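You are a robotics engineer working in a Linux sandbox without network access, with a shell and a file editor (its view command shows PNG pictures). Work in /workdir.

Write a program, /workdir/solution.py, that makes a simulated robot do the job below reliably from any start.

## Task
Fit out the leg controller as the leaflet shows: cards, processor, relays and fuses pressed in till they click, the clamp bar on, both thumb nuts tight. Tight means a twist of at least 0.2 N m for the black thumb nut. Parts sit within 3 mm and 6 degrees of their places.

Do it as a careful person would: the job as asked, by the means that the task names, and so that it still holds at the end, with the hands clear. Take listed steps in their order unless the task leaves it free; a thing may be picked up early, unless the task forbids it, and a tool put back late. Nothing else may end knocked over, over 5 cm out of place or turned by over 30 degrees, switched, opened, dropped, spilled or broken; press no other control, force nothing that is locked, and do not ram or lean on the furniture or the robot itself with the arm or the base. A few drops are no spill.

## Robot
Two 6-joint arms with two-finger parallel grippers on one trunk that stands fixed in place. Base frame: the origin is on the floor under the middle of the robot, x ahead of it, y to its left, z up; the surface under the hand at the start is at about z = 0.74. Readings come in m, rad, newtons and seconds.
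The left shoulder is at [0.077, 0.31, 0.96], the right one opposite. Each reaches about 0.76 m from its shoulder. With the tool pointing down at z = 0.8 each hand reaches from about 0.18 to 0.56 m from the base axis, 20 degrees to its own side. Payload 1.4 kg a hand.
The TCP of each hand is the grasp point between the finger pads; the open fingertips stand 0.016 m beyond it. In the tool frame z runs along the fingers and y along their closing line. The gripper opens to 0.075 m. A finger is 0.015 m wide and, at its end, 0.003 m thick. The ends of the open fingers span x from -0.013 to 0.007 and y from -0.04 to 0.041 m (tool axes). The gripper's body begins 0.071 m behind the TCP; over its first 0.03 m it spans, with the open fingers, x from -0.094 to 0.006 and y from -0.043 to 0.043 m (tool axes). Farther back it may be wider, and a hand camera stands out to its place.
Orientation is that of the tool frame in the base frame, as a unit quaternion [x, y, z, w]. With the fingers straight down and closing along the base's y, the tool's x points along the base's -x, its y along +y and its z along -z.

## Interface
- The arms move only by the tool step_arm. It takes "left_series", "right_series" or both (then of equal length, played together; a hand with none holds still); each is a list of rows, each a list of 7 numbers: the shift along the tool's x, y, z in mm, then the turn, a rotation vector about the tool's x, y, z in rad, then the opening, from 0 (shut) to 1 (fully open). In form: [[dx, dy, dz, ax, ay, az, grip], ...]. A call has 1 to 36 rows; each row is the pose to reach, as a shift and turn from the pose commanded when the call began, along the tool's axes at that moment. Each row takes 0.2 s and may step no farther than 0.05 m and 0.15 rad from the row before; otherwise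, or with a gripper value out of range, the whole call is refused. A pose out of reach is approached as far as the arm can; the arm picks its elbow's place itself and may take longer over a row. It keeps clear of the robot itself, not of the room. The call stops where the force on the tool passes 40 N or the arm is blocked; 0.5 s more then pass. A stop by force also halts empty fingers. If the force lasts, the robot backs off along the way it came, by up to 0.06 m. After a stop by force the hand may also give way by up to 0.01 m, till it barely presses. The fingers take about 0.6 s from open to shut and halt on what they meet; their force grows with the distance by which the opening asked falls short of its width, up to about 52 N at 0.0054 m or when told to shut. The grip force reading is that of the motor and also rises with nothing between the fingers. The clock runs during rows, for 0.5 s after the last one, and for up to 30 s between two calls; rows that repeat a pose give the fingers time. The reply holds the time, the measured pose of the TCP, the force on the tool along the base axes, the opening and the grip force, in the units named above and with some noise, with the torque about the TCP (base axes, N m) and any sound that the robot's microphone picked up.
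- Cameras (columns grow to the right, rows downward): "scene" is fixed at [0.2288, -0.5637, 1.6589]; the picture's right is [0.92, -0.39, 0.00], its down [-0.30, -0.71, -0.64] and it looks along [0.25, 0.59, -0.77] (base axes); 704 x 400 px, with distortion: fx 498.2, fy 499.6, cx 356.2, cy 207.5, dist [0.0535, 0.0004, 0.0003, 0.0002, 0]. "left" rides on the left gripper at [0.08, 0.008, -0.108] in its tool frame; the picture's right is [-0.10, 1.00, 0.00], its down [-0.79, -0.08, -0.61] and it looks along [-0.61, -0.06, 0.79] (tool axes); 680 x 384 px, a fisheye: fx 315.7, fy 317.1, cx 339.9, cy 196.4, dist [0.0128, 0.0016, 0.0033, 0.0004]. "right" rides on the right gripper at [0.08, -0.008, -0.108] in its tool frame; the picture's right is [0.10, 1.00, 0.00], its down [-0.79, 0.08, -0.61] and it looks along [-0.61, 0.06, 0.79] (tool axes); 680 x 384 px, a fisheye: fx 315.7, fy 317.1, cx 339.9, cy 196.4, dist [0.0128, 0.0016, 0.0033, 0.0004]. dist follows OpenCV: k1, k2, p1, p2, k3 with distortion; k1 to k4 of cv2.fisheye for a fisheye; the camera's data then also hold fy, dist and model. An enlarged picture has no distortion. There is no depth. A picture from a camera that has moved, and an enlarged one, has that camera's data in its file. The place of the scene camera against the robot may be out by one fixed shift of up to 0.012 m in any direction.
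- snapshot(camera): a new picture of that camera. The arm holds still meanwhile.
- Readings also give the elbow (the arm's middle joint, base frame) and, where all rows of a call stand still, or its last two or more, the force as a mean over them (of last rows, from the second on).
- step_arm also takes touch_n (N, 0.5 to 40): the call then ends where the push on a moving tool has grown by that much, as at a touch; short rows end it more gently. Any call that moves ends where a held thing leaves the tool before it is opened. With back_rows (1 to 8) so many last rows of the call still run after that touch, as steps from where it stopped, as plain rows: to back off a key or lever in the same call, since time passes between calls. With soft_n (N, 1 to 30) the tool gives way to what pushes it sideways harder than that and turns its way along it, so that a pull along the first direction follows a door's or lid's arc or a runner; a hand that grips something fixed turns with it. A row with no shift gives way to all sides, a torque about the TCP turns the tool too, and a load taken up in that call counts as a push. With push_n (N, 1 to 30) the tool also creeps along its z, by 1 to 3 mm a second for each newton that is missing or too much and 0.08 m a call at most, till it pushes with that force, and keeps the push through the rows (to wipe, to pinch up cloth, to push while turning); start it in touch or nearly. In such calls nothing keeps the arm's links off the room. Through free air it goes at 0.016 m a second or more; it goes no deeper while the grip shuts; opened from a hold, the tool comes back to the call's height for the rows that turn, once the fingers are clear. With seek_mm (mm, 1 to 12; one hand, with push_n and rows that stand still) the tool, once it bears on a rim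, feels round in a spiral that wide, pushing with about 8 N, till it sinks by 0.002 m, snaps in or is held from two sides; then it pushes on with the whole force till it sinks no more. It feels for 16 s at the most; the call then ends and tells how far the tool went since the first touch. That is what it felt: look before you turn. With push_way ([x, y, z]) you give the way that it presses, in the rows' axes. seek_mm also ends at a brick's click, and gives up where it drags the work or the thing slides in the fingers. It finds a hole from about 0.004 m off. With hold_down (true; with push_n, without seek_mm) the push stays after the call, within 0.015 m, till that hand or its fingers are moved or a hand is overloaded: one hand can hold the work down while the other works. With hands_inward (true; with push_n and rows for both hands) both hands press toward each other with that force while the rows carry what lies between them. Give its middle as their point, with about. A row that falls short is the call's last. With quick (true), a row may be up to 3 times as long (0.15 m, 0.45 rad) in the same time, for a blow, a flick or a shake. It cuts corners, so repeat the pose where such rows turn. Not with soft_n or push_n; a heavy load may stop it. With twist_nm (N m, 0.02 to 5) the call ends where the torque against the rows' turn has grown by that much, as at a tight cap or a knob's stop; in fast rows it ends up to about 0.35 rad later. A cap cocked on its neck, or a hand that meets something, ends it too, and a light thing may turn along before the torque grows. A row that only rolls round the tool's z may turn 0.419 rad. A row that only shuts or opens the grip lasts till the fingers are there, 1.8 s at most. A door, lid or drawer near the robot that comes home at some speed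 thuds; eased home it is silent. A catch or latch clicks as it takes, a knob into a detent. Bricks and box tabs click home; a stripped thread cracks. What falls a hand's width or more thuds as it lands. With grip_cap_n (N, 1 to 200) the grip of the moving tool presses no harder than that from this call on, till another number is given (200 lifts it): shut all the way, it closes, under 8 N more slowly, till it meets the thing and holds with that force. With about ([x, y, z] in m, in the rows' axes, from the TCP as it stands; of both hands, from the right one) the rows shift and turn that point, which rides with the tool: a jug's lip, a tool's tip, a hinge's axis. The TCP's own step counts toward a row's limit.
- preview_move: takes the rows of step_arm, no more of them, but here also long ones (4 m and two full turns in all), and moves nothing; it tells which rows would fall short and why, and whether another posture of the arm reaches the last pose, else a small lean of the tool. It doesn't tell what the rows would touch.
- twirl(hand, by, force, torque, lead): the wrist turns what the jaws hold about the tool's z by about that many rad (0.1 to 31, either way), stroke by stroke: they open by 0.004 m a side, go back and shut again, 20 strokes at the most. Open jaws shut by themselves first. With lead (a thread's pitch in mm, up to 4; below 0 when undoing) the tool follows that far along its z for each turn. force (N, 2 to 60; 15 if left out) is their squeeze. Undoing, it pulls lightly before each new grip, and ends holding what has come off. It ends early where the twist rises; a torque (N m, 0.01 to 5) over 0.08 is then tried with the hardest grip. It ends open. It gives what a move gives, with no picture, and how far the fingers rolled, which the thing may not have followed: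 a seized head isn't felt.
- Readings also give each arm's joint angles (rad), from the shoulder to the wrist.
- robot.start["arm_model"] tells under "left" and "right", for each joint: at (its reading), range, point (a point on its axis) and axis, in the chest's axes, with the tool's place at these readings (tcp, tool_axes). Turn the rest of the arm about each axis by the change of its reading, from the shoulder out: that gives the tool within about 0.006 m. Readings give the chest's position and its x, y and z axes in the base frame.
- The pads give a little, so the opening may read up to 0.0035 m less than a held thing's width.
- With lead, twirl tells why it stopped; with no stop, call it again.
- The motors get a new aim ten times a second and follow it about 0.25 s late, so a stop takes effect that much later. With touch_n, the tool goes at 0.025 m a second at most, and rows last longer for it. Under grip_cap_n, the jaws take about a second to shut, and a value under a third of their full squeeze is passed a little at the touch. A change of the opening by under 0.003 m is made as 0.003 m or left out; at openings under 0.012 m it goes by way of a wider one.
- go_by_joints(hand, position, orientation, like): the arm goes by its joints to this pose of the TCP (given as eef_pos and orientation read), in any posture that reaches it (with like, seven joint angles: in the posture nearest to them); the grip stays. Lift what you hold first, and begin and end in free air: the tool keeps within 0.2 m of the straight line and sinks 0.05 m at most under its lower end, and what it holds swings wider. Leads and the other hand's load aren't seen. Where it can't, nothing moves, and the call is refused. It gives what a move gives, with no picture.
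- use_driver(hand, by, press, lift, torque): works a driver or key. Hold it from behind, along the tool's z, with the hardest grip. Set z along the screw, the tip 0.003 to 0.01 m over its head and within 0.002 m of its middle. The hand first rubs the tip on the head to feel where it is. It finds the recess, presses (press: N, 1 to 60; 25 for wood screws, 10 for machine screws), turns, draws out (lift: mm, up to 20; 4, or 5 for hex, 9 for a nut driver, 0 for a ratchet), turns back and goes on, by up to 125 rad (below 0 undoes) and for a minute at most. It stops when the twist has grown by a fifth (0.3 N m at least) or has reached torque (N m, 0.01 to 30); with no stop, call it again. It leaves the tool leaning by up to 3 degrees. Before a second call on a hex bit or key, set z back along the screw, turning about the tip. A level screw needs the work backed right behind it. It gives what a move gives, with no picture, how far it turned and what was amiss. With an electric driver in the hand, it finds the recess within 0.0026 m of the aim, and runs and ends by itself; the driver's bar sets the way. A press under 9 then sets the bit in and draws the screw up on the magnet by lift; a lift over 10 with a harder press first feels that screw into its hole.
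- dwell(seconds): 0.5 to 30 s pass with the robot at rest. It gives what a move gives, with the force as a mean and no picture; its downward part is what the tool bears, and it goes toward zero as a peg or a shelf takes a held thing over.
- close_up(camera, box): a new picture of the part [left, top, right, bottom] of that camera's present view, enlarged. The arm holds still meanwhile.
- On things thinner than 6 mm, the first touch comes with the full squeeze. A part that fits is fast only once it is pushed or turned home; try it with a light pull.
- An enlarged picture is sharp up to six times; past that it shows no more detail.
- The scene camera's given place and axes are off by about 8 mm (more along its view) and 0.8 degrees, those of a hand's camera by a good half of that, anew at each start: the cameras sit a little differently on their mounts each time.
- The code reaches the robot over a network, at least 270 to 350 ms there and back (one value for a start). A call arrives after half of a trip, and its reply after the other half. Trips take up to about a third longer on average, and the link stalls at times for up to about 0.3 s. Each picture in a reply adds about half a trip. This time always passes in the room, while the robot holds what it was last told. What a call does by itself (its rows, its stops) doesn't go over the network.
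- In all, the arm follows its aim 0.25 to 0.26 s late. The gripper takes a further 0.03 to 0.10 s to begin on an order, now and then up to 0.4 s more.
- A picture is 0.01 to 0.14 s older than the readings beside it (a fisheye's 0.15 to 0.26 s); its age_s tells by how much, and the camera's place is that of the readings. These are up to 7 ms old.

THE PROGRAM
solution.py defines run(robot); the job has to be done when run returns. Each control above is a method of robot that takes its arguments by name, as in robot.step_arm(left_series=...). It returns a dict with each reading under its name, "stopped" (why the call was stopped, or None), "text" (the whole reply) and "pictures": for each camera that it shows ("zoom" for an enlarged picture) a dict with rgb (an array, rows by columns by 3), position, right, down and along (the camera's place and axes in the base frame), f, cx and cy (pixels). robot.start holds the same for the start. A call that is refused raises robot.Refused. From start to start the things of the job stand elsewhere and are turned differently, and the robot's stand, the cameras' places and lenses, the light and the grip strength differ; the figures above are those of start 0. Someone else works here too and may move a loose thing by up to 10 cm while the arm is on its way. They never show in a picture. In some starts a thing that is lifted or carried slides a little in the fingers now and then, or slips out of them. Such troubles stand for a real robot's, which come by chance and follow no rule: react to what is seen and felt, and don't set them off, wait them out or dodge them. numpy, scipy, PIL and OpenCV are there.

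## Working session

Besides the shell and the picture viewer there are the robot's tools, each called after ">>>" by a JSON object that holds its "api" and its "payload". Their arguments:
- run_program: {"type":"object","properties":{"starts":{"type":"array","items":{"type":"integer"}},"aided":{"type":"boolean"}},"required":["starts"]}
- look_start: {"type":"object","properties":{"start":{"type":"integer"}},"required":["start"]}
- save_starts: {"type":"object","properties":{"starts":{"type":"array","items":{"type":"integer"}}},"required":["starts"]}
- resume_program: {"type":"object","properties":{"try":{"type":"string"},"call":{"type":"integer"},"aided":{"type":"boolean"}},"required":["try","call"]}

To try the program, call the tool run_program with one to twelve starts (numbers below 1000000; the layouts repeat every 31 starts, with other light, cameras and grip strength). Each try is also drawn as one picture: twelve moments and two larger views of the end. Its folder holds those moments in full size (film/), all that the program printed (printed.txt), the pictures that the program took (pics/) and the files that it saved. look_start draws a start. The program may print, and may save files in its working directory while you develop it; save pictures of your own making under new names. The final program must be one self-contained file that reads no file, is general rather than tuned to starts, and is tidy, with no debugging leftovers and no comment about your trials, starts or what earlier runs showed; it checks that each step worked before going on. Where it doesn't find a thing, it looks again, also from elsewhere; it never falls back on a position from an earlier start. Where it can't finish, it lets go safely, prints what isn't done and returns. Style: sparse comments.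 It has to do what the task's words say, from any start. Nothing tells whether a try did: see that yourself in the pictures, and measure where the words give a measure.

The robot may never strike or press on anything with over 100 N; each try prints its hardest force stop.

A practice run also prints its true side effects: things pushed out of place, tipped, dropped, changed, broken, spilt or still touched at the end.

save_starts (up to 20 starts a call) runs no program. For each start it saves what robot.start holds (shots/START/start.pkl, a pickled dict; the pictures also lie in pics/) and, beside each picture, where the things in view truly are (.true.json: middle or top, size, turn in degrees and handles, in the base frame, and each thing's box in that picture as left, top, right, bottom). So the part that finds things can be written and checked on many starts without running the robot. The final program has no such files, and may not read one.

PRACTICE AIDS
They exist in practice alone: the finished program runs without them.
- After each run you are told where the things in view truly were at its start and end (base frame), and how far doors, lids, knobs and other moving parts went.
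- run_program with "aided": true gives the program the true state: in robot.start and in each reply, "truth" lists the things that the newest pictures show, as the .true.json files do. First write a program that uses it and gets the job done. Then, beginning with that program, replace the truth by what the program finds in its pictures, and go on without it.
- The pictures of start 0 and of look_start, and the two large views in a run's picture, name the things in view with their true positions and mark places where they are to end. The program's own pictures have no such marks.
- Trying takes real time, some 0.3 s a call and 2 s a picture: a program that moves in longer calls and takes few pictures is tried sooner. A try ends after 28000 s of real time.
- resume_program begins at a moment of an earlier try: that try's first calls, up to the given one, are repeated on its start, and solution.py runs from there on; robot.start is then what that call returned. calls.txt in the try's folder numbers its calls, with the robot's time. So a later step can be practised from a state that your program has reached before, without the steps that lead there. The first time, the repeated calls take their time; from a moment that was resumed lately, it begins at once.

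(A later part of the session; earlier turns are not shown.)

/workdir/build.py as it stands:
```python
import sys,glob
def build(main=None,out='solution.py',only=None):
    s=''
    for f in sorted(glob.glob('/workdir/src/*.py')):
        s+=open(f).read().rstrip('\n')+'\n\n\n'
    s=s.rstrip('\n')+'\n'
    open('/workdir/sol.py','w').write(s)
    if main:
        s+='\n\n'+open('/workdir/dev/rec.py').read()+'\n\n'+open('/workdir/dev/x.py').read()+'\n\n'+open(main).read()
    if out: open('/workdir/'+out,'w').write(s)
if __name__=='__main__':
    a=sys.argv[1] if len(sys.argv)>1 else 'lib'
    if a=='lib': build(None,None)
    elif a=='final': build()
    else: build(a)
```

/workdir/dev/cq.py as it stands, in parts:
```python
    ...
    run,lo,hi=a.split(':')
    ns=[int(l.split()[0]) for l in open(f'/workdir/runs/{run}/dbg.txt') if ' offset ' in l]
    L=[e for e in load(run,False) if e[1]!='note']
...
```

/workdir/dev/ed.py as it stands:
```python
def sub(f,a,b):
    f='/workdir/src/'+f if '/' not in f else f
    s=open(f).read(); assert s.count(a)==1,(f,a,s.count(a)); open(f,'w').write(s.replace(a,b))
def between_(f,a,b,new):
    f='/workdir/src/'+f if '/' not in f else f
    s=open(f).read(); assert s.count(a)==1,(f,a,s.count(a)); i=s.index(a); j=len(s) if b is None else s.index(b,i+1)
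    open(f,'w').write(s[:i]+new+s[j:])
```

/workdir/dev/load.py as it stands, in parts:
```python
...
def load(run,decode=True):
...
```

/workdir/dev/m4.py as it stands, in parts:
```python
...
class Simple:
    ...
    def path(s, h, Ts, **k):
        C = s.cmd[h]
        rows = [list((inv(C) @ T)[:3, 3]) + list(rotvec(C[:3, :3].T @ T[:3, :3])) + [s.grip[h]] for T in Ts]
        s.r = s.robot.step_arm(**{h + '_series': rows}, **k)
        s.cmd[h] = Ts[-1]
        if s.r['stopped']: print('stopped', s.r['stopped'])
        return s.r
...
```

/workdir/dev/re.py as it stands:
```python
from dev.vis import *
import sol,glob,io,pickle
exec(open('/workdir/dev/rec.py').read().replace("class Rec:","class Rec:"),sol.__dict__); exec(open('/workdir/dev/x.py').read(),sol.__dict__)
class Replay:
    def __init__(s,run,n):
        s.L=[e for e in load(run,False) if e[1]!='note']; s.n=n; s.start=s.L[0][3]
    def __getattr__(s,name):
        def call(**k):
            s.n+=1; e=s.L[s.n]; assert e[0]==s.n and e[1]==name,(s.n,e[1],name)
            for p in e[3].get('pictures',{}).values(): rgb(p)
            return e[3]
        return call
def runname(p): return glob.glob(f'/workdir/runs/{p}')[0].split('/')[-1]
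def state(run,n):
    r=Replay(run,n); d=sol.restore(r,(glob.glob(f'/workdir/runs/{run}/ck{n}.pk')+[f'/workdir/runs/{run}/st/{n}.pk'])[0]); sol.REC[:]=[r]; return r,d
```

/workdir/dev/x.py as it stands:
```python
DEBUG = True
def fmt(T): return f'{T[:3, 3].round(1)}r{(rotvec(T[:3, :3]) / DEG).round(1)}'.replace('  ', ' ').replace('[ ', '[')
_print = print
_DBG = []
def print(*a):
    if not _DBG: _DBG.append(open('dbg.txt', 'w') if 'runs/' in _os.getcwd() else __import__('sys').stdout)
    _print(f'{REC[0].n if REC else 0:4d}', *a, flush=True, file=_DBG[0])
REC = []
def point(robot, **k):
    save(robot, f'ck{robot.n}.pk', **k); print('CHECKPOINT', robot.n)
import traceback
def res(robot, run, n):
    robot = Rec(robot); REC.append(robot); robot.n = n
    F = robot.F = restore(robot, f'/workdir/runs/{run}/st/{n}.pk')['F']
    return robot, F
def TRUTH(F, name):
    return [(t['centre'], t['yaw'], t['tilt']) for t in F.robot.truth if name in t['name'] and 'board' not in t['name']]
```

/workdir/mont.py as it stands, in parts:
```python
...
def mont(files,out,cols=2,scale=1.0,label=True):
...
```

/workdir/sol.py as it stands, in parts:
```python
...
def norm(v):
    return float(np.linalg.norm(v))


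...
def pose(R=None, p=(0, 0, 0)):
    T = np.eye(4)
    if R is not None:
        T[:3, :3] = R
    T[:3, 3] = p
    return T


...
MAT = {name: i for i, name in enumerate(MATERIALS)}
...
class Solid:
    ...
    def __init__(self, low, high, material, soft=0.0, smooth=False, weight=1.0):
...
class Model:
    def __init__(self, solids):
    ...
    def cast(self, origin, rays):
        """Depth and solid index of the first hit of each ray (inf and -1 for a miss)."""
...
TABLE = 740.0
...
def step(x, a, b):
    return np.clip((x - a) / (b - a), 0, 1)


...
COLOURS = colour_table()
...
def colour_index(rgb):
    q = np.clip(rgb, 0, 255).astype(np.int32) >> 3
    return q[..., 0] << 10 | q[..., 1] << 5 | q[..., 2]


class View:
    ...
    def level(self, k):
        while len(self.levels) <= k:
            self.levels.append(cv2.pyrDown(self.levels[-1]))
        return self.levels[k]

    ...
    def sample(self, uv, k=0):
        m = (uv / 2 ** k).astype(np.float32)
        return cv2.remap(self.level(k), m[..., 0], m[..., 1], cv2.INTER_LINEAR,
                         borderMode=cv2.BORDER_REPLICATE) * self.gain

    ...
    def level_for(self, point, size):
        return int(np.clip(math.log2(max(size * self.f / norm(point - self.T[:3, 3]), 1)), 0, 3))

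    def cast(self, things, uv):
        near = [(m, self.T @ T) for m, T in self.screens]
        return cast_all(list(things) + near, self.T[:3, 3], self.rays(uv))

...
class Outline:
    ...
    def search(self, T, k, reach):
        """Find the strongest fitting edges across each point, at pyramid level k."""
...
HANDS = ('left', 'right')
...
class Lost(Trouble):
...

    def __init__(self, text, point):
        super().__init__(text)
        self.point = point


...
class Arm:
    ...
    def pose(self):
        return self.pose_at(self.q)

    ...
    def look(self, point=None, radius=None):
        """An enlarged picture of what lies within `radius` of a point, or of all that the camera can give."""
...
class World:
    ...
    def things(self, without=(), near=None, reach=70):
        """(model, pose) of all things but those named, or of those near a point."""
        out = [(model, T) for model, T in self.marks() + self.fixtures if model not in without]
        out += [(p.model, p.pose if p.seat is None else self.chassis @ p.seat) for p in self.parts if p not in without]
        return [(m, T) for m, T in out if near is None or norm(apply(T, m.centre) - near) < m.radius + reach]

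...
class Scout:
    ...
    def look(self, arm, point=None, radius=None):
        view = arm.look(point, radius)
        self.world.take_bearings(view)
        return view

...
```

```bash
cd /workdir && cat src/50_world*
```

```text
# ---------------------------------------------------------------- what lies where

BENCH = (290, -660), (810, 680)
MARK_COLOURS = {CHASSIS: ('pcb', PCB_TOP), CARD_BOARD: ('mat', 11), FUSE_BOARD: ('mat', 11)}
LOOKALIKES = {'green': ('pcb', 'green'), 'red': ('red', 'orange'), 'orange': ('orange', 'red', 'brass'),
              'yellow': ('yellow', 'brass'), 'dark': MATERIALS}
WHITE = 200.0
VIEW_PLAY = 0.7


class Part:
    def __init__(self, kind, T, score):
        self.kind, self.model, self.T, self.score = kind, kind.model, T, score
        self.arm = self.held = self.width = self.seat = None
        self.doubt, self.tried = 1.0, []

    @property
    def pose(self):
        if self.arm:
            return self.arm.pose @ self.held
        return self.T

    @property
    def centre(self):
        return apply(self.pose, self.model.centre)


class World:
    def __init__(self):
        self.estimate = Estimate()
        self.parts = []
        self.fixtures = []

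    @property
    def chassis(self):
        return self.estimate.place(CHASSIS)

    def over_chassis(self, point):
        return bool(np.all(np.abs(apply(inv(self.chassis), point)[:2]) < [120, 75]))

    def loose(self, kind=None):
        return [p for p in self.parts if p.arm is None and p.seat is None and kind in (None, p.kind)]

    def missing(self, kind):
        return len(kind.seats) - sum(p.kind is kind for p in self.parts)

    def marks(self):
        return [(model, self.estimate.place(model)) for model in self.estimate.found]

    def things(self, without=(), near=None, reach=70):
        """(model, pose) of all things but those named, or of those near a point."""
        out = [(model, T) for model, T in self.marks() + self.fixtures if model not in without]
        out += [(p.model, p.pose if p.seat is None else self.chassis @ p.seat) for p in self.parts if p not in without]
        return [(m, T) for m, T in out if near is None or norm(apply(T, m.centre) - near) < m.radius + reach]

    def find_mark(self, model, view):
        """Search one view for the chassis or a board that is not known yet."""
        colour, height = MARK_COLOURS[model]
        ground = Ground(view, *BENCH, TABLE + height, 4.0)
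        for other, T in self.marks():
            ground.open *= 1 - ground.cover(other, T, 8)
        if ground.mask(colour).sum() * 16 < 9000:
            return False
        starts = flat_guesses(model, colour, [ground], TABLE, 4)
        if not starts:
            return False
        held = stiffness(4, 20) if model is CHASSIS else stiffness([0.5, 0.5, 4], [12, 12, 2])
        starts = [shifted(T, d) for T in starts for d in ([0, 0, 0], [9, 0, 0], [-9, 0, 0], [0, 9, 0], [0, -9, 0])]
        fit = best_fit(model, starts, [view], error=12, held=held, count=400)
        if fit.quality < 0.45 or fit.seen < 120 or overlap(model, fit.T, colour, view)[0] < 0.55:
            return False
        if model is not CHASSIS:
            twin = FUSE_BOARD if model is CARD_BOARD else CARD_BOARD
            if fit_pose(twin, fit.T, [view], error=2, held=held, count=400).quality > fit.quality - 0.08:
                return False
        self.estimate.add(model, fit.T)
        view.arm.correct(model, fit, view)
        view.arm.settled = True
        return True

    def find_leaflet(self, views):
        grounds = [Ground(view, *BENCH, TABLE, 6.0) for view in views]
        for ground in grounds:
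            for model, T in self.marks():
                ground.open *= 1 - ground.cover(model, T, 8)
        fits = [fit_pose(LEAFLET, T, views, self.marks(), 30, stiffness([1, 1, 8], [25, 25, 2]), play=2)
                for T in flat_guesses(LEAFLET_FOOT, 'white', grounds, TABLE, 3)]
        fits = sorted((fit for fit in fits if fit.quality > 0.4), key=lambda fit: -fit.quality * fit.seen)
        self.fixtures = [(LEAFLET, fit.T) for fit in fits[:1]]

    def take_bearings(self, view):
        """Correct the estimate by the marks in a new view."""
        arm = view.arm
        if not arm.settled:
            if CHASSIS in self.estimate.found:
                self.recover(CHASSIS, view)
            else:
                self.find_mark(CHASSIS, view)
            if not arm.settled:
                return
            self.white_balance(view)
        for model, T in self.marks():
            if view.inside(view.project(apply(T, model.wire(12.0)))[0]).mean() > 0.15:
                arm.locate(model, view, self.things([model], apply(T, model.centre), 140))

    def review(self, views):
        """Put earlier views right by what is known now."""
        for view in views:
            self.estimate.moved(view.arm.hand, np.ones(6))
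            view.T = view.arm.pose_at(view.q) @ view.arm.mount
            self.take_bearings(view)
            self.estimate.moved(view.arm.hand, np.ones(6))

    def recover(self, model, view):
        """Find a known mark again where the arm's or the mark's place is far out."""
        colour, height = MARK_COLOURS[model]
        known = self.estimate.place(model)
        ground = Ground(view, known[:2, 3] - 260, known[:2, 3] + 260, TABLE + height, 4.0)
        starts = [T for T in flat_guesses(model, colour, [ground], TABLE, 4) if angle(T[:3, :3], known[:3, :3]) < 1]
        starts = [shifted(T, d) for T in starts + [known]
                  for d in ([0, 0, 0], [9, 0, 0], [-9, 0, 0], [0, 9, 0], [0, -9, 0])]
        fit = best_fit(model, starts, [view], self.things([model]), error=12, held=stiffness(4, 20), count=400)
        if fit.quality < 0.45 or fit.seen < 100:
            return False
        view.arm.correct(model, fit, view)
        view.arm.settled = True
        return True

    def white_balance(self, view):
        spots = np.array([(x + a, y + b, z) for x, y, z in CARD_SEATS for a in (-4, 4) for b in range(-20, 21, 4)])
        uv = view.project(apply(self.chassis, spots))[0]
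        uv = uv[view.inside(uv, 2) & (view.cast(self.marks(), uv)[1] == MAT['white'])]
        if len(uv) > 15:
            view.arm.white = np.median(view.sample(uv[None])[0], axis=0) / view.gain
            view.arm.gain = np.clip(WHITE / view.arm.white, 0.75, 1.8)
            view.balance(view.arm.gain)

    def score(self, kind, fit, others):
        """How well a fitted pose agrees with the pictures' edges and colours, and with resting on something."""
        shares, areas = np.array([overlap(kind.model, fit.T, kind.colours[0], v, others) for v in fit.views]).T
        return fit.quality * float(shares @ areas / (areas.sum() + 20)) * self.rests(kind, fit.T, others)

    def rests(self, kind, T, others):
        if T[2, 3] > TABLE + 110 or any(p.arm and norm(p.centre - T[:3, 3]) < 60 for p in self.parts):
            return 1.0
        pts = kind.model.wire(3.0)
        world = apply(T, pts)
        gaps = np.min([world[:, 2] - TABLE] + [m.distance(apply(inv(S), world)) for m, S in others], axis=0)
        sunk = -min(gaps[pts[:, 2] >= 0].min(), (world[:, 2] - TABLE).min())
        return float(step(sunk, 9, 2.5) * step(gaps.min(), 12, 3)) * 0.7 + 0.3

    def best_views(self, point, views, others, count=3):
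        """Up to `count` views that show a point large, unhidden and from different sides."""
        rated = []
        ring = np.array([[0, 0, 8], [12, 0, 6], [-12, 0, 6], [0, 12, 6], [0, -12, 6]])
        for view in views:
            uv, depth = view.project(point + ring)
            shown = view.inside(uv, 3) & (view.cast(others, uv)[0] > depth - 15)
            if shown.mean() > 0.5:
                rated.append((shown.mean() ** 2 * view.f / depth[0], unit(view.T[:3, 3] - point), view))
        out = []
        while rated and len(out) < count:
            _, way, view = rated.pop(int(np.argmax([r[0] for r in rated])))
            out.append(view)
            rated = [(worth * (0.5 + 0.5 * step(norm(w - way), 0.05, 0.4)), w, v) for worth, w, v in rated]
        return out

    def recognise(self, kind, point, views, others, starts=()):
        """The part of that kind near the point, as it fits best; its doubt is how near another way of lying comes."""
        starts = list(starts)
        for view in views[:2]:
            starts += guesses(kind.model, kind.colours, view, point, others, reach=kind.model.radius / 3, keep=7)
        found = self.candidates(kind, starts, views, others)
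        if found[0].score > 0.12:
            starts = kind.tumbled(kind.laid_flat(found[0].T))
            if np.abs(found[0].T[2, :3]).max() < math.cos(12 * DEG):
                starts += kind.tumbled(found[0].T)
            found += self.candidates(kind, starts, views, others)
        best = max(found, key=lambda part: part.score)
        best.doubt = max([0] + [p.score / (best.score + 1e-6) for p in found if kind.turn(p.T, best.T) > 25 * DEG])
        return best

    def candidates(self, kind, starts, views, others):
        rough = [fit_pose(kind.model, T, views, others, 5, stiffness(15, 6), 90, finest=1, play=VIEW_PLAY)
                 for T in starts]
        kept = []
        for fit in sorted(rough, key=lambda fit: -self.score(kind, fit, others)):
            if len(kept) < 4 and all(kind.turn(fit.T, k.T) > 6 * DEG or norm(fit.centre - k.centre) > 2 for k in kept):
                kept.append(fit)
        return sorted((self.refine(kind, fit.T, fit.views, others) for fit in kept), key=lambda part: -part.score)

    def refine(self, kind, T, views, others, error=2.0):
        fit = fit_pose(kind.model, T, views, others, error, stiffness(10, 4), 160, play=VIEW_PLAY)
        return Part(kind, fit.T, self.score(kind, fit, others))

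    def find_at(self, views, places):
        """Look for missing parts in places where they stand upright."""
        for kind, board, place in places:
            if self.missing(kind) and board in self.estimate.found:
                T = self.estimate.place(board) @ pose(None, place)
                centre = apply(T, kind.model.centre)
                others = self.things(near=centre)
                shown = self.best_views(centre, views, others)
                if shown and all(norm(p.centre - centre) > 10 for p in self.parts):
                    part = self.refine(kind, T, shown, others, 3)
                    DEBUG and part.score > 0.1 and print('   holder', kind.name, centre.round(), round(part.score, 2))
                    if part.score > 0.27:
                        self.parts.append(part)

    def unexplained(self, ground, colour):
        covered = np.zeros(ground.open.shape, np.uint8)
        for model, T in self.things():
            if model is CHASSIS or model not in MARK_COLOURS:
                covered |= ground.cover(model, T, 2, LOOKALIKES.get(colour, ()) if model is CHASSIS else None)
        return ground.open * (1 - covered)

    def lift(self, point, colour, views):
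        """Slide a point along the best view's ray to where the other views have that colour, too."""
        eye = views[0].T[:3, 3]
        floor = TABLE + (PCB_TOP if self.over_chassis(point) else 0)
        heights = floor + np.arange(4, 42, 2.0)
        along = eye + (point - eye) * ((heights - eye[2]) / (point[2] - eye[2]))[:, None]
        cloud = along[:, None] + np.array(list(itertools.product((-9, -3, 3, 9), (-9, -3, 3, 9), (0,))))
        agree = sum(v.mask(colour, v.project(cloud)[0], v.level_for(point, 3)).mean(1) for v in views)
        weight = np.exp(12 * (agree - agree.max()) - 0.5 * ((heights - floor - 18) / 12) ** 2)
        return weight @ along / weight.sum()

    def refresh(self, views, but=()):
        """Put the loose parts that the views show right, and forget those that are gone."""
        for part in self.loose():
            others = self.things([part], part.centre)
            shown = self.best_views(part.centre, views, others)
            if part not in but and part.kind is not BARS and len(shown) > 1:
                found = self.refine(part.kind, part.T, shown, others, 4)
                if found.score < 0.2:
                    self.parts.remove(part)
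                elif found.score > part.score - 0.1:
                    part.T, part.score = found.T, found.score

    def find_bar(self, views, grounds):
        for start in flat_guesses(BAR, 'orange', grounds, TABLE + 15, 1):
            centre = apply(start, BAR.centre)
            others = self.things(near=centre, reach=130)
            shown = [self.best_views(apply(start, [x, 0, 8]), views, others, 2) for x in (-90, 0, 90)]
            shown = list(dict.fromkeys(v for some in shown for v in some))
            starts = [shifted(start, start[:3, :3] @ [x, 0, z]) for x in (-12, 0, 12) for z in (-12, 4)]
            fit = best_fit(BAR, starts, shown, others, error=9, held=stiffness([3, 3, 5], 12), play=VIEW_PLAY)
            score = self.score(BARS, fit, others) if shown else 0
            if score > 0.25:
                self.parts.append(Part(BARS, fit.T, score))

    def find_parts(self, views, low, high):
        """Add the parts that show in the views, between two corners, and are not known yet."""
        grounds = [Ground(view, low, high, TABLE + 18, 2.0) for view in views]
        if self.missing(BARS):
            self.find_bar(views, grounds)
        self.find_at(views, HOLDERS)
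        kinds = [k for k in KINDS if k is not BARS]
        for colour in dict.fromkeys(k.colours[0] for k in kinds):
            masks, spent = None, np.ones(grounds[0].open.shape, np.float32)
            for _ in range(9):
                wanted = [k for k in kinds if k.colours[0] == colour and self.missing(k)]
                if not wanted:
                    break
                masks = masks or [g.mask(colour) for g in grounds]
                opens = [self.unexplained(g, colour) for g in grounds]
                evidence = cv2.GaussianBlur(sum(m * o for m, o in zip(masks, opens)), (0, 0), 3)
                evidence *= spent / (cv2.GaussianBlur(sum(g.open for g in grounds), (0, 0), 3) + 0.3)
                at = np.unravel_index(evidence.argmax(), evidence.shape)
                if evidence[at] < 0.12:
                    break
                point = grounds[0].point(at)
                others = self.things(near=point)
                shown = self.best_views(point, views, others)
                cv2.circle(spent, (int(at[1]), int(at[0])), 7, 0, -1)
                if shown:
                    point = self.lift(point, colour, shown)
                    found = [self.recognise(k, point, shown, others) for k in wanted]
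                    part = max(found, key=lambda p: p.score)
                    DEBUG and print('   cand', colour, point.round(), round(float(evidence[at]), 2), len(shown), [round(float(p.score), 2) for p in found])
                    if part.score > 0.25:
                        self.parts.append(part)
        if self.estimate.touched:
            self.find_at(views, [(kind, CHASSIS, seat[:3, 3] + share * kind.travel * EZ)
                                 for kind in KINDS for seat in kind.seats for share in (0.05, 0.55)])
```

```bash
cd /workdir && export OMP_NUM_THREADS=1 OPENBLAS_NUM_THREADS=1 && cat > dev/pv.py <<'EOF'
# python3 -m dev.pv RUN n... : plain pictures
from dev.re import *
run=sys.argv[1]; L=[e for e in load(run,False) if e[1]!='note']; ims=[]
for n in map(int,sys.argv[2:]):
    ims.append(cv2.resize(rgb(L[n][3]['pictures']['zoom']),(420,420),interpolation=cv2.INTER_AREA))
mont(ims,'/workdir/tmp/a.png',min(3,len(ims)))
EOF
python3 -m dev.pv 043_start14 662 668 687 692 694 697; cat src/35_search*
```

```text
# ---------------------------------------------------------------- recognising a part

GRID, CELL, STAND_OFF = 36, 2.1, 260.0
_templates = {}


def templates(model, colours):
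    """The model's colour masks, and rings round them, as seen from all sides."""
    if model not in _templates:
        g = (np.arange(GRID) - (GRID - 1) / 2) * model.radius / 32 * CELL / STAND_OFF
        rays = np.c_[np.tile(g, GRID), np.repeat(g, GRID), np.ones(GRID * GRID)]
        frames, masks, rings, middles = [], [], [], []
        for i in range(260):
            z, a = 1 - (2 * i + 1) / 260, i * 2.399963
            R = frame([math.sqrt(1 - z * z) * math.cos(a), math.sqrt(1 - z * z) * math.sin(a), z],
                      np.array([0.31, 0.95, 0.02]))
            solid = model.cast(model.centre - STAND_OFF * R[:, 2], rays @ R.T)[1]
            seen = np.where(solid < 0, NOTHING, model.material[solid]).reshape(GRID, GRID)
            layers = [np.float32(seen == MAT[c]) for c in colours]
            whole = cv2.dilate(np.float32(seen != NOTHING), np.ones((7, 7), np.uint8))
            frames.append(R)
            masks.append([cv2.GaussianBlur(m, (3, 3), 0.6).ravel() for m in layers])
            rings.append(cv2.GaussianBlur(whole - layers[0], (3, 3), 0.6).ravel())
            middles.append(layers[0].sum())
        _templates[model] = np.array(frames), np.array(masks), np.array(rings), np.array(middles)
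    return _templates[model]


def guesses(model, colours, view, point, others=(), reach=6.0, keep=10):
    """Rough poses near `point` whose coloured areas best match the picture."""
    frames, masks, rings, areas = templates(model, colours)
    cell = model.radius / 32 * CELL
    eye = view.T[:3, 3]
    R = frame(point - eye, view.T[:3, 1])
    size = int(GRID * 1.42 + 2 * reach / cell) + 2
    g = (np.arange(2 * size) - (2 * size - 1) / 2) * cell / 2
    spots = point + g[None, :, None] * R[:, 0] + g[:, None, None] * R[:, 1]
    uv = view.project(spots)[0]
    level = view.level_for(point, cell / 2)
    open_ = view.inside(uv)
    layers = [cv2.resize(view.mask(c, uv, level) * open_, (size, size), interpolation=cv2.INTER_AREA) for c in colours]
    depth = view.cast(others, uv[::2, ::2].reshape(-1, 2))[0].reshape(size, size)
    hidden = (depth < view.project(point)[1] - 4) | ~open_[::2, ::2]
    stack = np.dstack(layers + [np.maximum(layers[0], np.float32(1 - 0.7 * hidden))])
    steps = np.arange(-round(reach / 3), round(reach / 3) + 1) * 3.0
    placings = [(a, x, y) for a in np.arange(24) * 15 * DEG for x in steps for y in steps
                if math.hypot(x, y) <= reach + 1]
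    patches = []
    for a, x, y in placings:
        A = np.array([[math.cos(a), -math.sin(a)], [math.sin(a), math.cos(a)]])
        at = (size - 1) / 2 + np.array([x, y]) / cell - A @ np.full(2, (GRID - 1) / 2)
        patches.append(cv2.warpAffine(stack, np.c_[A, at], (GRID, GRID),
                                      flags=cv2.INTER_LINEAR | cv2.WARP_INVERSE_MAP))
    patches = np.ascontiguousarray(np.array(patches).reshape(len(placings), GRID * GRID, -1).transpose(2, 1, 0))
    hit = masks[:, 0] @ patches[0]
    total = masks[:, 0] @ patches[-1] + rings @ patches[0] + 0.05 * areas.max()
    for k in range(1, len(colours)):
        hit += 0.5 * masks[:, k] @ patches[k]
        total += 0.5 * masks[:, k] @ patches[-1]
    score = hit / total
    out = []
    for flat in np.argsort(-score, axis=None)[:1500]:
        i, j = divmod(flat, len(placings))
        a, x, y = placings[j]
        centre = point + x * R[:, 0] + y * R[:, 1]
        Q = R @ rot(EZ * a) @ frames[i].T
        if all(angle(Q, T[:3, :3]) > 28 * DEG or norm(apply(T, model.centre) - centre) > 10 for T in out):
            out.append(pose(Q, centre - Q @ model.centre))
            if len(out) == keep:
                break
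    return out


def overlap(model, T, colour, view, others=()):
    """How well the model's coloured area covers that colour in the picture, and that area in mm^2."""
    centre = apply(T, model.centre)
    uv, depth = view.project(centre)
    half = (model.radius + 2) * view.f / depth
    g = np.linspace(-half, half, 40)
    spots = uv + np.stack(np.meshgrid(g, g), -1)
    fits = view.mask(colour, spots)
    far, material, thing, solid = view.cast([(model, T)] + list(others), spots.reshape(-1, 2))
    sheen = view.glancing(model, T, spots.reshape(-1, 2), far, np.where((thing == 0) & GLOSSY[material], solid, -1))
    fits = np.maximum(fits, 0.6 * sheen.reshape(40, 40))
    material, thing, open_ = material.reshape(40, 40), thing.reshape(40, 40), view.inside(spots)
    mine = (thing == 0) & (material == MAT[colour]) & open_
    ring = cv2.dilate(np.uint8(thing == 0), np.ones((7, 7), np.uint8)) > 0
    ring &= open_ & ~mine & ((thing <= 0) | (material != MAT[colour]))
    area = mine.sum() * (2 * (model.radius + 2) / 39) ** 2
    return float(fits[mine].sum() / (mine.sum() + fits[ring].sum() + 1)), area


class Ground:
    """A view laid out on a level plane."""

    def __init__(self, view, low, high, height, pitch):
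        self.view, self.low, self.height, self.pitch = view, np.array(low, float), height, pitch
        axes = [np.arange(a, b, pitch) for a, b in zip(low, high)]
        spots = np.stack(np.meshgrid(*axes, [height], indexing='ij'), -1)[:, :, 0]
        self.uv, depth = view.project(spots)
        self.level = view.level_for(np.append(view.T[:2, 3], TABLE), pitch)
        self.open = np.float32(view.inside(self.uv) & (depth < 650))
        for model, T in view.screens:
            self.open *= 1 - self.cover(model, view.T @ T, 3)

    def point(self, index):
        return np.append(self.low + self.pitch * np.array(index), self.height)

    def cover(self, model, T, margin, materials=None):
        """Where the model's solids, or those of certain materials, stand before the plane."""
        eye, out = self.view.T[:3, 3], np.zeros(self.open.shape, np.uint8)
        for solid in model.solids:
            if materials is None or MATERIALS[solid.material] in materials:
                rays = apply(T, solid.verts) - eye
                rays[:, 2] = np.minimum(rays[:, 2], -0.1 * np.linalg.norm(rays, axis=1))
                at = (eye + rays * (self.height - eye[2]) / rays[:, 2:])[:, :2] - self.low
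                cv2.fillConvexPoly(out, cv2.convexHull(np.int32(at[:, ::-1] / self.pitch * 8)), 1, shift=3)
        return cv2.dilate(out, np.ones((3, 3), np.uint8), iterations=max(1, round(margin / self.pitch)))

    def mask(self, colour):
        return self.view.mask(colour, self.uv, self.level) * self.open


def flat_guesses(model, colour, grounds, base, keep):
    """Rough poses of a large thing that lies flat at the height `base`, by where its colour shows."""
    pitch = grounds[0].pitch
    evidence = np.float32(sum(g.mask(colour) - 0.35 * g.open for g in grounds) / (sum(g.open for g in grounds) + 0.1))
    half = int(model.radius / pitch) + 5
    g = np.arange(-half, half + 1) * pitch
    spots = np.stack(np.meshgrid(g, g, [0.0], indexing='ij'), -1).reshape(-1, 3)
    solid = model.cast(EZ * 5000, (spots - EZ * 5000) / 5000)[1].reshape(len(g), -1)
    own = (solid >= 0) & (model.material[solid] == MAT[colour])
    shape = np.float32(2 * own - cv2.dilate(np.uint8(solid >= 0), np.ones((7, 7), np.uint8)))
    found = []
    for a in range(0, 360, 6):
        turn = cv2.getRotationMatrix2D((half, half), a, 1)
        score = cv2.filter2D(evidence, -1, cv2.warpAffine(shape, turn, shape.shape), borderType=cv2.BORDER_CONSTANT)
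        at = np.unravel_index(score.argmax(), score.shape)
        found.append((score[at] / own.sum(), pose(rot(EZ * a * DEG), np.append(grounds[0].point(at)[:2], base))))
    out = []
    for score, T in sorted(found, key=lambda f: -f[0]):
        if score > 0.12 and all(angle(T[:3, :3], S[:3, :3]) > 20 * DEG for S in out):
            out.append(T)
    return out[:keep]
```

View /workdir/tmp/a.png

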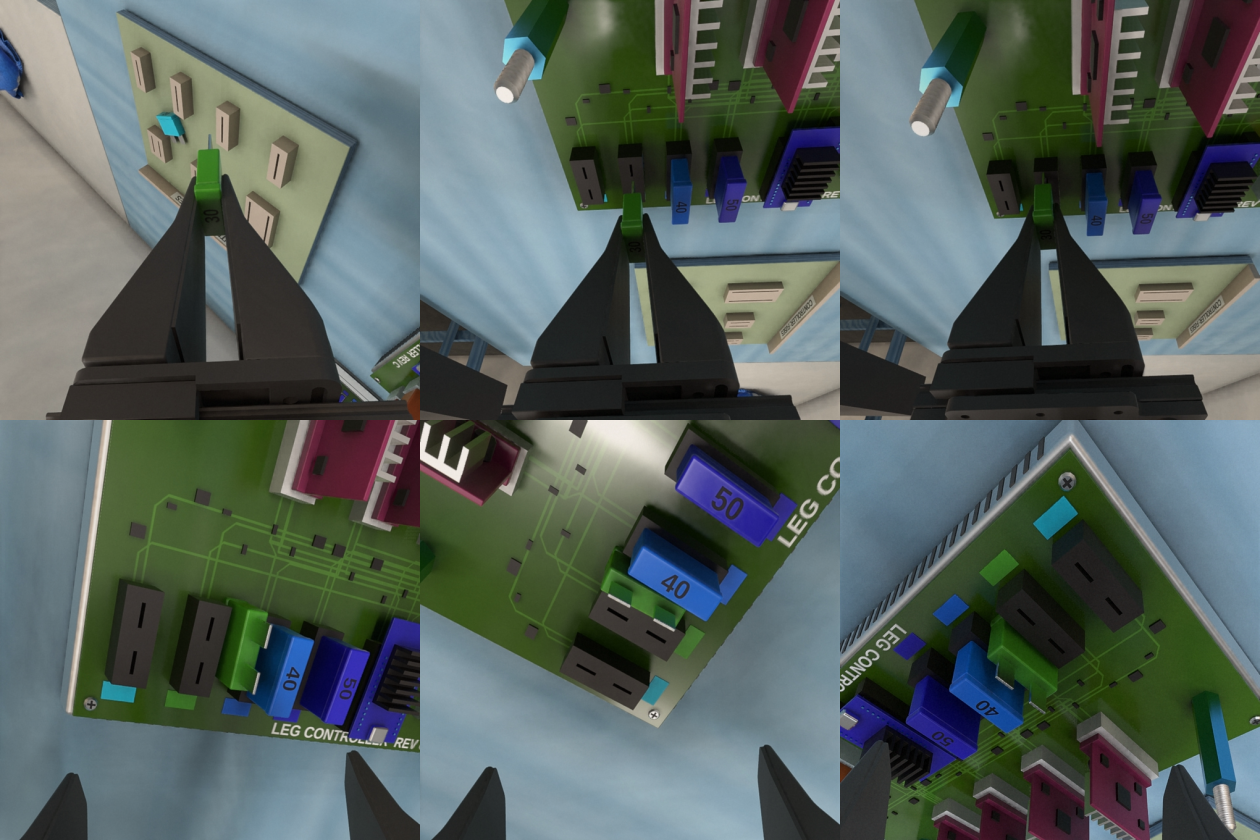

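```bash
cd /workdir && sed -i 's/cv2.resize(rgb(L\[n\]\[3\]\[.pictures.\]\[.zoom.\]),/cv2.resize(rgb(L[n][3]["pictures"]["zoom"])[...,::-1],/' dev/pv.py && sed -n 1,150p src/30_vision*; grep -n "PALETTE\|COLOURS\|MATERIALS" src/20_model.py | head
```

```text
# ---------------------------------------------------------------- pictures and pose fitting

def step(x, a, b):
    return np.clip((x - a) / (b - a), 0, 1)


def colour_table():
    """How well each of 32^3 white-balanced colours suits each material."""
    g = np.arange(32, dtype=np.float32) * 8 + 4
    rgb = np.stack(np.meshgrid(g, g, g, indexing='ij'), -1).reshape(1, -1, 3)
    h, s, v = cv2.cvtColor(rgb, cv2.COLOR_RGB2HSV)[0].T

    def hue(lo, hi, fade=8):
        return step(np.abs((h - (lo + hi) / 2 + 180) % 360 - 180), (hi - lo) / 2 + fade, (hi - lo) / 2)

    lit = step(v, 14, 30)
    dull = np.maximum(step(s, 0.5, 0.35), step(v, 45, 25))
    fits = dict(
        purple=hue(247, 305) * step(s, 0.18, 0.3) * lit,
        red=hue(340, 367, 6) * step(s, 0.35, 0.5) * lit,
        orange=hue(15, 30, 5) * step(s + 0.2 * step(h, 28, 21), 0.58, 0.72) * lit,
        yellow=hue(42, 60, 5) * step(s, 0.55, 0.7) * step(v, 40, 70),
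        green=hue(105, 142) * step(s, 0.4, 0.55) * step(v, 25, 45),
        blue=hue(210, 234) * step(s, 0.38, 0.52) * lit,
        gold=hue(28, 60) * step(s, 0.3, 0.5) * lit,
        metal=step(s, 0.6, 0.4),
        black=step(v, 115, 75) * dull,
        white=step(s, 0.35, 0.2) * step(v, 50, 100),
        cream=step(s, 0.4, 0.25) * step(v, 50, 100),
        pcb=hue(115, 170, 12) * step(s, 0.15, 0.35),
        mat=hue(95, 180, 20) * step(s, 0.05, 0.12) * step(s, 0.55, 0.4),
        grey=np.maximum(hue(185, 250, 20), step(s, 0.15, 0.05)) * step(s, 0.5, 0.36) * step(v, 30, 60),
        slot=step(v, 170, 100),
        brass=hue(25, 110, 15) * step(s, 0.3, 0.5),
        finger=step(v, 130, 90) * dull,
        dark=step(v, 120, 80) * dull)
    return np.array([fits[m] for m in MATERIALS] + [np.ones_like(v)], np.float32)


COLOURS = colour_table()
GLOSSY = np.isin(MATERIALS + [''], ['purple', 'red', 'orange', 'yellow', 'green', 'blue'])
DISTINCT = GLOSSY | np.isin(MATERIALS + [''], ['black', 'pcb', 'mat', 'finger'])


def colour_index(rgb):
    q = np.clip(rgb, 0, 255).astype(np.int32) >> 3
    return q[..., 0] << 10 | q[..., 1] << 5 | q[..., 2]


class View:
    """An undistorted picture with its camera's pose T; `screens` are things that ride with it."""

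    def __init__(self, picture, T, gain=(1, 1, 1), screens=()):
        self.rgb = picture['rgb']
        self.balance(gain)
        self.f, self.c = picture['f'], np.array([picture['cx'], picture['cy']])
        self.size = np.array(picture['rgb'].shape[1::-1])
        self.T, self.screens = T, list(screens)
        self.distance = max(T[2, 3] - TABLE, 130)

    def balance(self, gain):
        self.gain, self.levels, self.masks = np.float32(gain), [self.rgb], {}

    def level(self, k):
        while len(self.levels) <= k:
            self.levels.append(cv2.pyrDown(self.levels[-1]))
        return self.levels[k]

    def project(self, pts):
        v = (pts - self.T[:3, 3]) @ self.T[:3, :3]
        depth = np.maximum(v[..., 2], 1.0)
        return v[..., :2] / depth[..., None] * self.f + self.c, depth

    def rays(self, uv):
        xy = (uv - self.c) / self.f
        return xy @ self.T[:3, :2].T + self.T[:3, 2]

    def inside(self, uv, margin=0):
        return ((uv >= margin) & (uv <= self.size - 1 - margin)).all(-1)

    def sample(self, uv, k=0):
        m = (uv / 2 ** k).astype(np.float32)
        return cv2.remap(self.level(k), m[..., 0], m[..., 1], cv2.INTER_LINEAR,
                         borderMode=cv2.BORDER_REPLICATE) * self.gain

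    def mask(self, material, uv, k=0):
        """How well the picture suits a material at these places; dark also means darker than the surroundings."""
        rgb = self.sample(uv, k)
        fits = COLOURS[MAT[material]][colour_index(rgb)]
        if material == 'dark':
            if material not in self.masks:
                width = int(32 * self.f / 8 / self.distance) | 1
                disc = cv2.getStructuringElement(cv2.MORPH_ELLIPSE, (width + 2, width + 2))
                self.masks[material] = cv2.morphologyEx(self.level(3).max(2), cv2.MORPH_CLOSE, disc, borderValue=255)
            m = np.float32(uv / 8)
            around_it = cv2.remap(self.masks[material], m[..., 0], m[..., 1], cv2.INTER_LINEAR,
                                  borderMode=cv2.BORDER_REPLICATE)
            fits = fits * step((rgb / self.gain).max(-1) / (around_it + 1.0), 0.78, 0.6)
        return fits

    def level_for(self, point, size):
        return int(np.clip(math.log2(max(size * self.f / norm(point - self.T[:3, 3]), 1)), 0, 3))

    def cast(self, things, uv):
        near = [(m, self.T @ T) for m, T in self.screens]
        return cast_all(list(things) + near, self.T[:3, 3], self.rays(uv))

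    def glancing(self, model, T, uv, depth, solid):
        return model.glancing(apply(inv(T), self.T[:3, 3]), self.rays(uv) @ T[:3, :3], depth, solid)


class Outline:
    """Points on the visible edges of a posed model, with the material on either side."""

    def __init__(self, view, model, T, others=(), count=300, side=1.2):
        self.view = view
        facing = model.normals @ ((view.T[:3, 3] - T[:3, 3]) @ T[:3, :3]) > model.cores
        e = model.edges
        fa, fb = facing[e[:, 2]], facing[e[:, 3]]
        uv, depth = view.project(apply(T, model.verts))
        a, b = uv[e[:, 0]], uv[e[:, 1]]
        length = np.linalg.norm(b - a, axis=1)
        shown = ((fa != fb) | (fa & fb & model.sharp)) & (length > 0.5) & (model.weight[model.owner] > 0)
        shown &= (np.minimum(depth[e[:, 0]], depth[e[:, 1]]) > 15)
        shown &= (np.maximum(a, b) > 0).all(1) & (np.minimum(a, b) < view.size).all(1)
        ends = np.cumsum(np.where(shown, np.minimum(length, view.size.max()), 0))
        at = np.arange(0.5, ends[-1], max(3.0, ends[-1] / (2 * count)))
        k = np.searchsorted(ends, at)
        t = 0.04 + 0.92 * (ends[k] - at) / np.minimum(length[k], view.size.max())
        pts = model.verts[e[k, 0]] * t[:, None] + model.verts[e[k, 1]] * (1 - t[:, None])
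        p, z = view.project(apply(T, pts))
        keep = view.inside(p, 4)
        k, t, pts, p, z = k[keep], t[keep], pts[keep], p[keep], z[keep]
        own = model.owner[k]
        normal = ((b - a) / (length[:, None] + 1e-9))[k, ::-1] * [1, -1]
        middle = view.project(apply(T, (model.low + model.high) / 2))[0]
        normal *= np.where(((p - middle[own]) * normal).sum(1) < 0, -1, 1)[:, None]
        rim = model.soft[own] * view.f / z
        p = p + normal * rim[:, None]
        n = len(p)
        beside = np.vstack([p - side * normal, p + (side + 0.45 * rim[:, None]) * normal])
        d, material, thing, solid = view.cast([(model, T)] + list(others), beside)
        slack = 0.5 + 2 * model.soft[own] + 4 * side * z / view.f
        crease = (fa & fb)[k]
        keep = (thing[:n] == 0) & (solid[:n] == own) & (d[n:] > z - slack)
        keep &= ~crease | ((thing[n:] == 0) & (solid[n:] == own))
        same = material[:n] == material[n:]
        keep &= ~(same & ~crease & (d[n:] < z + slack))
        self.edge, self.t, self.pts, self.normal, self.rim = k[keep], t[keep], pts[keep], normal[keep], rim[keep]
        self.inner, self.outer = material[:n][keep], material[n:][keep]
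3:MATERIALS = ['purple', 'red', 'orange', 'yellow', 'green', 'blue', 'gold', 'metal', 'black',
5:MAT = {name: i for i, name in enumerate(MATERIALS)}
6:NOTHING = len(MATERIALS)
```

```bash
cd /workdir && export OMP_NUM_THREADS=1 OPENBLAS_NUM_THREADS=1 && cat > dev/gc.py <<'EOF'
from dev.re import *
from sol import *
import re as _re
for run in ['043_start1','043_start2','043_start3','043_start5','043_start9','043_start20']:
    t=open(f'runs/{run}/dbg.txt').read()
    m=_re.search(r'(\d+) +time green',t); n0=int(m.group(1))
    sts=sorted(int(f.split('/')[-1][:-3]) for f in glob.glob(f'runs/{run}/st/*.pk')); k=0
    for n in [s for s in sts if s>n0][::3]:
        r,d=state(run,n); F=d['F']; e=r.L[n+1]; arm=F.arms[HANDS.index(e[2]['camera'])]
        part=[p for p in F.world.parts if p.kind.name=='green fuse'][0]
        if norm(arm.pose[:3,3]-part.centre)>130: continue
        view=F.look(arm)
        g=np.stack(np.meshgrid(np.arange(4,view.size[0]-4,5.),np.arange(4,view.size[1]-4,5.)),-1)
        _,mat,_,_=view.cast(F.world.things(),g.reshape(-1,2)); mat=mat.reshape(g.shape[:2])
        hsv=cv2.cvtColor(np.float32(view.sample(g)),cv2.COLOR_RGB2HSV); s=''
        for c in('green','pcb'):
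            m=cv2.erode(np.uint8(mat==MAT[c]),np.ones((5,5),np.uint8))>0
            m&=(hsv[...,0]>80)&(hsv[...,0]<180)
            if m.sum()<30: s='';break
            s+=f' {c}: '+' '.join(f'{a}'+str(np.percentile(hsv[m][:,i]*(100 if i==1 else 1),[10,50,90]).round().astype(int)) for i,a in enumerate('hsv'))
        if s: print(run[4:],n,s); k+=1
        if k==3: break
EOF
python3 -m dev.gc 2>&1 | grep -v pushed
```

```text
1113 start1 1112  green: h[135 138 140] s[58 71 93] v[54 63 90] pcb: h[142 149 153] s[32 57 79] v[44 63 78]
1155 start1 1154  green: h[132 135 139] s[60 66 89] v[ 68 101 167] pcb: h[141 147 151] s[37 53 78] v[53 78 96]
1248 start1 1247  green: h[126 129 131] s[35 47 63] v[ 90 208 214] pcb: h[ 93 127 144] s[10 20 48] v[ 79 129 191]
 643 start2 642  green: h[128 131 133] s[52 64 82] v[ 56  84 106] pcb: h[130 137 143] s[30 46 66] v[56 70 90]
 661 start2 660  green: h[129 132 135] s[51 64 84] v[49 81 87] pcb: h[129 138 145] s[29 44 71] v[50 64 90]
 682 start2 681  green: h[127 131 135] s[49 63 83] v[48 74 80] pcb: h[130 138 145] s[30 47 73] v[47 60 84]
 851 start3 850  green: h[133 137 138] s[62 80 87] v[ 59  79 126] pcb: h[139 146 150] s[40 50 72] v[51 77 93]
1161 start3 1160  green: h[130 135 137] s[63 73 86] v[ 64  83 134] pcb: h[144 149 151] s[49 56 89] v[58 70 82]
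1243 start3 1242  green: h[129 136 139] s[66 76 87] v[ 55  79 144] pcb: h[144 148 150] s[42 56 61] v[63 73 83]
 698 start5 697  green: h[132 134 136] s[54 67 82] v[ 63 137 148] pcb: h[129 140 147] s[17 40 69] v[ 62  73 104]
 714 start5 713  green: h[133 136 138] s[62 73 86] v[ 58 114 147] pcb: h[127 141 149] s[12 43 69] v[ 62  74 107]
 794 start5 793  green: h[122 129 133] s[33 68 88] v[ 47  58 170] pcb: h[133 143 152] s[20 37 86] v[ 50  77 103]
 552 start9 551  green: h[129 131 136] s[53 59 65] v[ 71 127 136] pcb: h[127 137 149] s[23 37 71] v[49 74 95]
 653 start9 652  green: h[107 114 133] s[57 70 78] v[ 38  44 128] pcb: h[120 144 149] s[17 49 65] v[49 67 78]
Traceback (most recent call last):
  File "/workdir/dev/gc.py", line 9, in <module>
    r,d=state(run,n); F=d['F']; e=r.L[n+1]; arm=F.arms[HANDS.index(e[2]['camera'])]
        ~~~~~^^^^^^^
  File "/workdir/dev/re.py", line 15, in state
    r=Replay(run,n); d=sol.restore(r,(glob.glob(f'/workdir/runs/{run}/ck{n}.pk')+[f'/workdir/runs/{run}/st/{n}.pk'])[0]); sol.REC[:]=[r]; return r,d
                       ~~~~~~~~~~~^^^^^^^^^^^^^^^^^^^^^^^^^^^^^^^^^^^^^^^^^^^^^^^^^^^^^^^^^^^^^^^^^^^^^^^^^^^^^^^^^^^^^^
  File "<string>", line 53, in restore
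TypeError: Lost.__init__() missing 1 required positional argument: 'point'
```

```bash
cd /workdir && export OMP_NUM_THREADS=1 OPENBLAS_NUM_THREADS=1 && python3 - <<'EOF'
import sys; sys.path.insert(0,'/workdir')
from dev.ed import *
sub('src/40_arm.py',"    def __init__(self, text, point):\n        super().__init__(text)","    def __init__(self, text, point=None):\n        super().__init__(text)")
between_('src/30_vision.py','    def mask(self, material, uv, k=0):','    def level_for(self','''    def backdrop(self, material, uv):
        """What a part has to stand out from: the brightness round a dark one, the board's green round a green one."""
        if material not in self.backdrops:
            small, scale = self.level(3), self.f / 8 / self.distance
            if material == 'dark':
                disc = cv2.getStructuringElement(cv2.MORPH_ELLIPSE, ((int(32 * scale) | 1) + 2,) * 2)
                around_it = cv2.morphologyEx(small.max(2), cv2.MORPH_CLOSE, disc, borderValue=255)
            else:
                board = COLOURS[MAT['pcb']][colour_index(small * self.gain)]
                share, total = [cv2.GaussianBlur(m, (0, 0), 25 * scale) for m in (board, board * np.ptp(small, axis=2))]
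                around_it = total / (share + 1e-3) * step(share, 0.12, 0.25)
            self.backdrops[material] = np.float32(around_it)
        m = np.float32(uv / 8)
        return cv2.remap(self.backdrops[material], m[..., 0], m[..., 1], cv2.INTER_LINEAR,
                         borderMode=cv2.BORDER_REPLICATE) + 1

    def mask(self, material, uv, k=0):
        """How well the picture suits a material at these places."""
        rgb = self.sample(uv, k)
        fits = COLOURS[MAT[material]][colour_index(rgb)]
        if material == 'dark':
            return fits * step((rgb / self.gain).max(-1) / self.backdrop(material, uv), 0.78, 0.6)
        if material == 'green':
            return fits * step(np.ptp(rgb / self.gain, axis=-1) / self.backdrop(material, uv), 1.1, 1.45)
        return fits

''')
sub('src/30_vision.py',"self.gain, self.levels, self.masks =","self.gain, self.levels, self.backdrops =")
EOF
cat dev/ed.py; python3 build.py; grep -n "masks" src/30_vision.py; cat > dev/gm.py <<'EOF'
from dev.re import *
from sol import *
ims=[]
for a in sys.argv[1:]:
    run,n=a.split(':'); n=int(n)
    r,d=state(run,n-1); F=d['F']; arm=F.arms[HANDS.index(r.L[n][2]['camera'])]
    view=F.look(arm); view.distance=max(130,view.T[2,3]-TABLE-40)
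    g=np.stack(np.meshgrid(np.linspace(0,view.size[0]-1,300),np.linspace(0,view.size[1]-1,300)),-1)
    im=view.sample(g,1).clip(0,255); m=view.mask('green',g,1); m0=COLOURS[MAT['green']][colour_index(im)]
    ims.append(np.vstack([im,np.dstack([m*255,m*255,m0*160])]).astype(np.uint8))
cv2.imwrite('/workdir/tmp/a.png',np.hstack(ims)[...,::-1])
EOF
python3 -m dev.gm 043_start14:662 043_start14:668 043_start14:692 043_start14:694 043_start2:661
```

```text
def sub(f,a,b):
    f='/workdir/src/'+f if '/' not in f else f
    s=open(f).read(); assert s.count(a)==1,(f,a,s.count(a)); open(f,'w').write(s.replace(a,b))
def between_(f,a,b,new):
    f='/workdir/src/'+f if '/' not in f else f
    s=open(f).read(); assert s.count(a)==1,(f,a,s.count(a)); i=s.index(a); j=len(s) if b is None else s.index(b,i+1)
    open(f,'w').write(s[:i]+new+s[j:])
```

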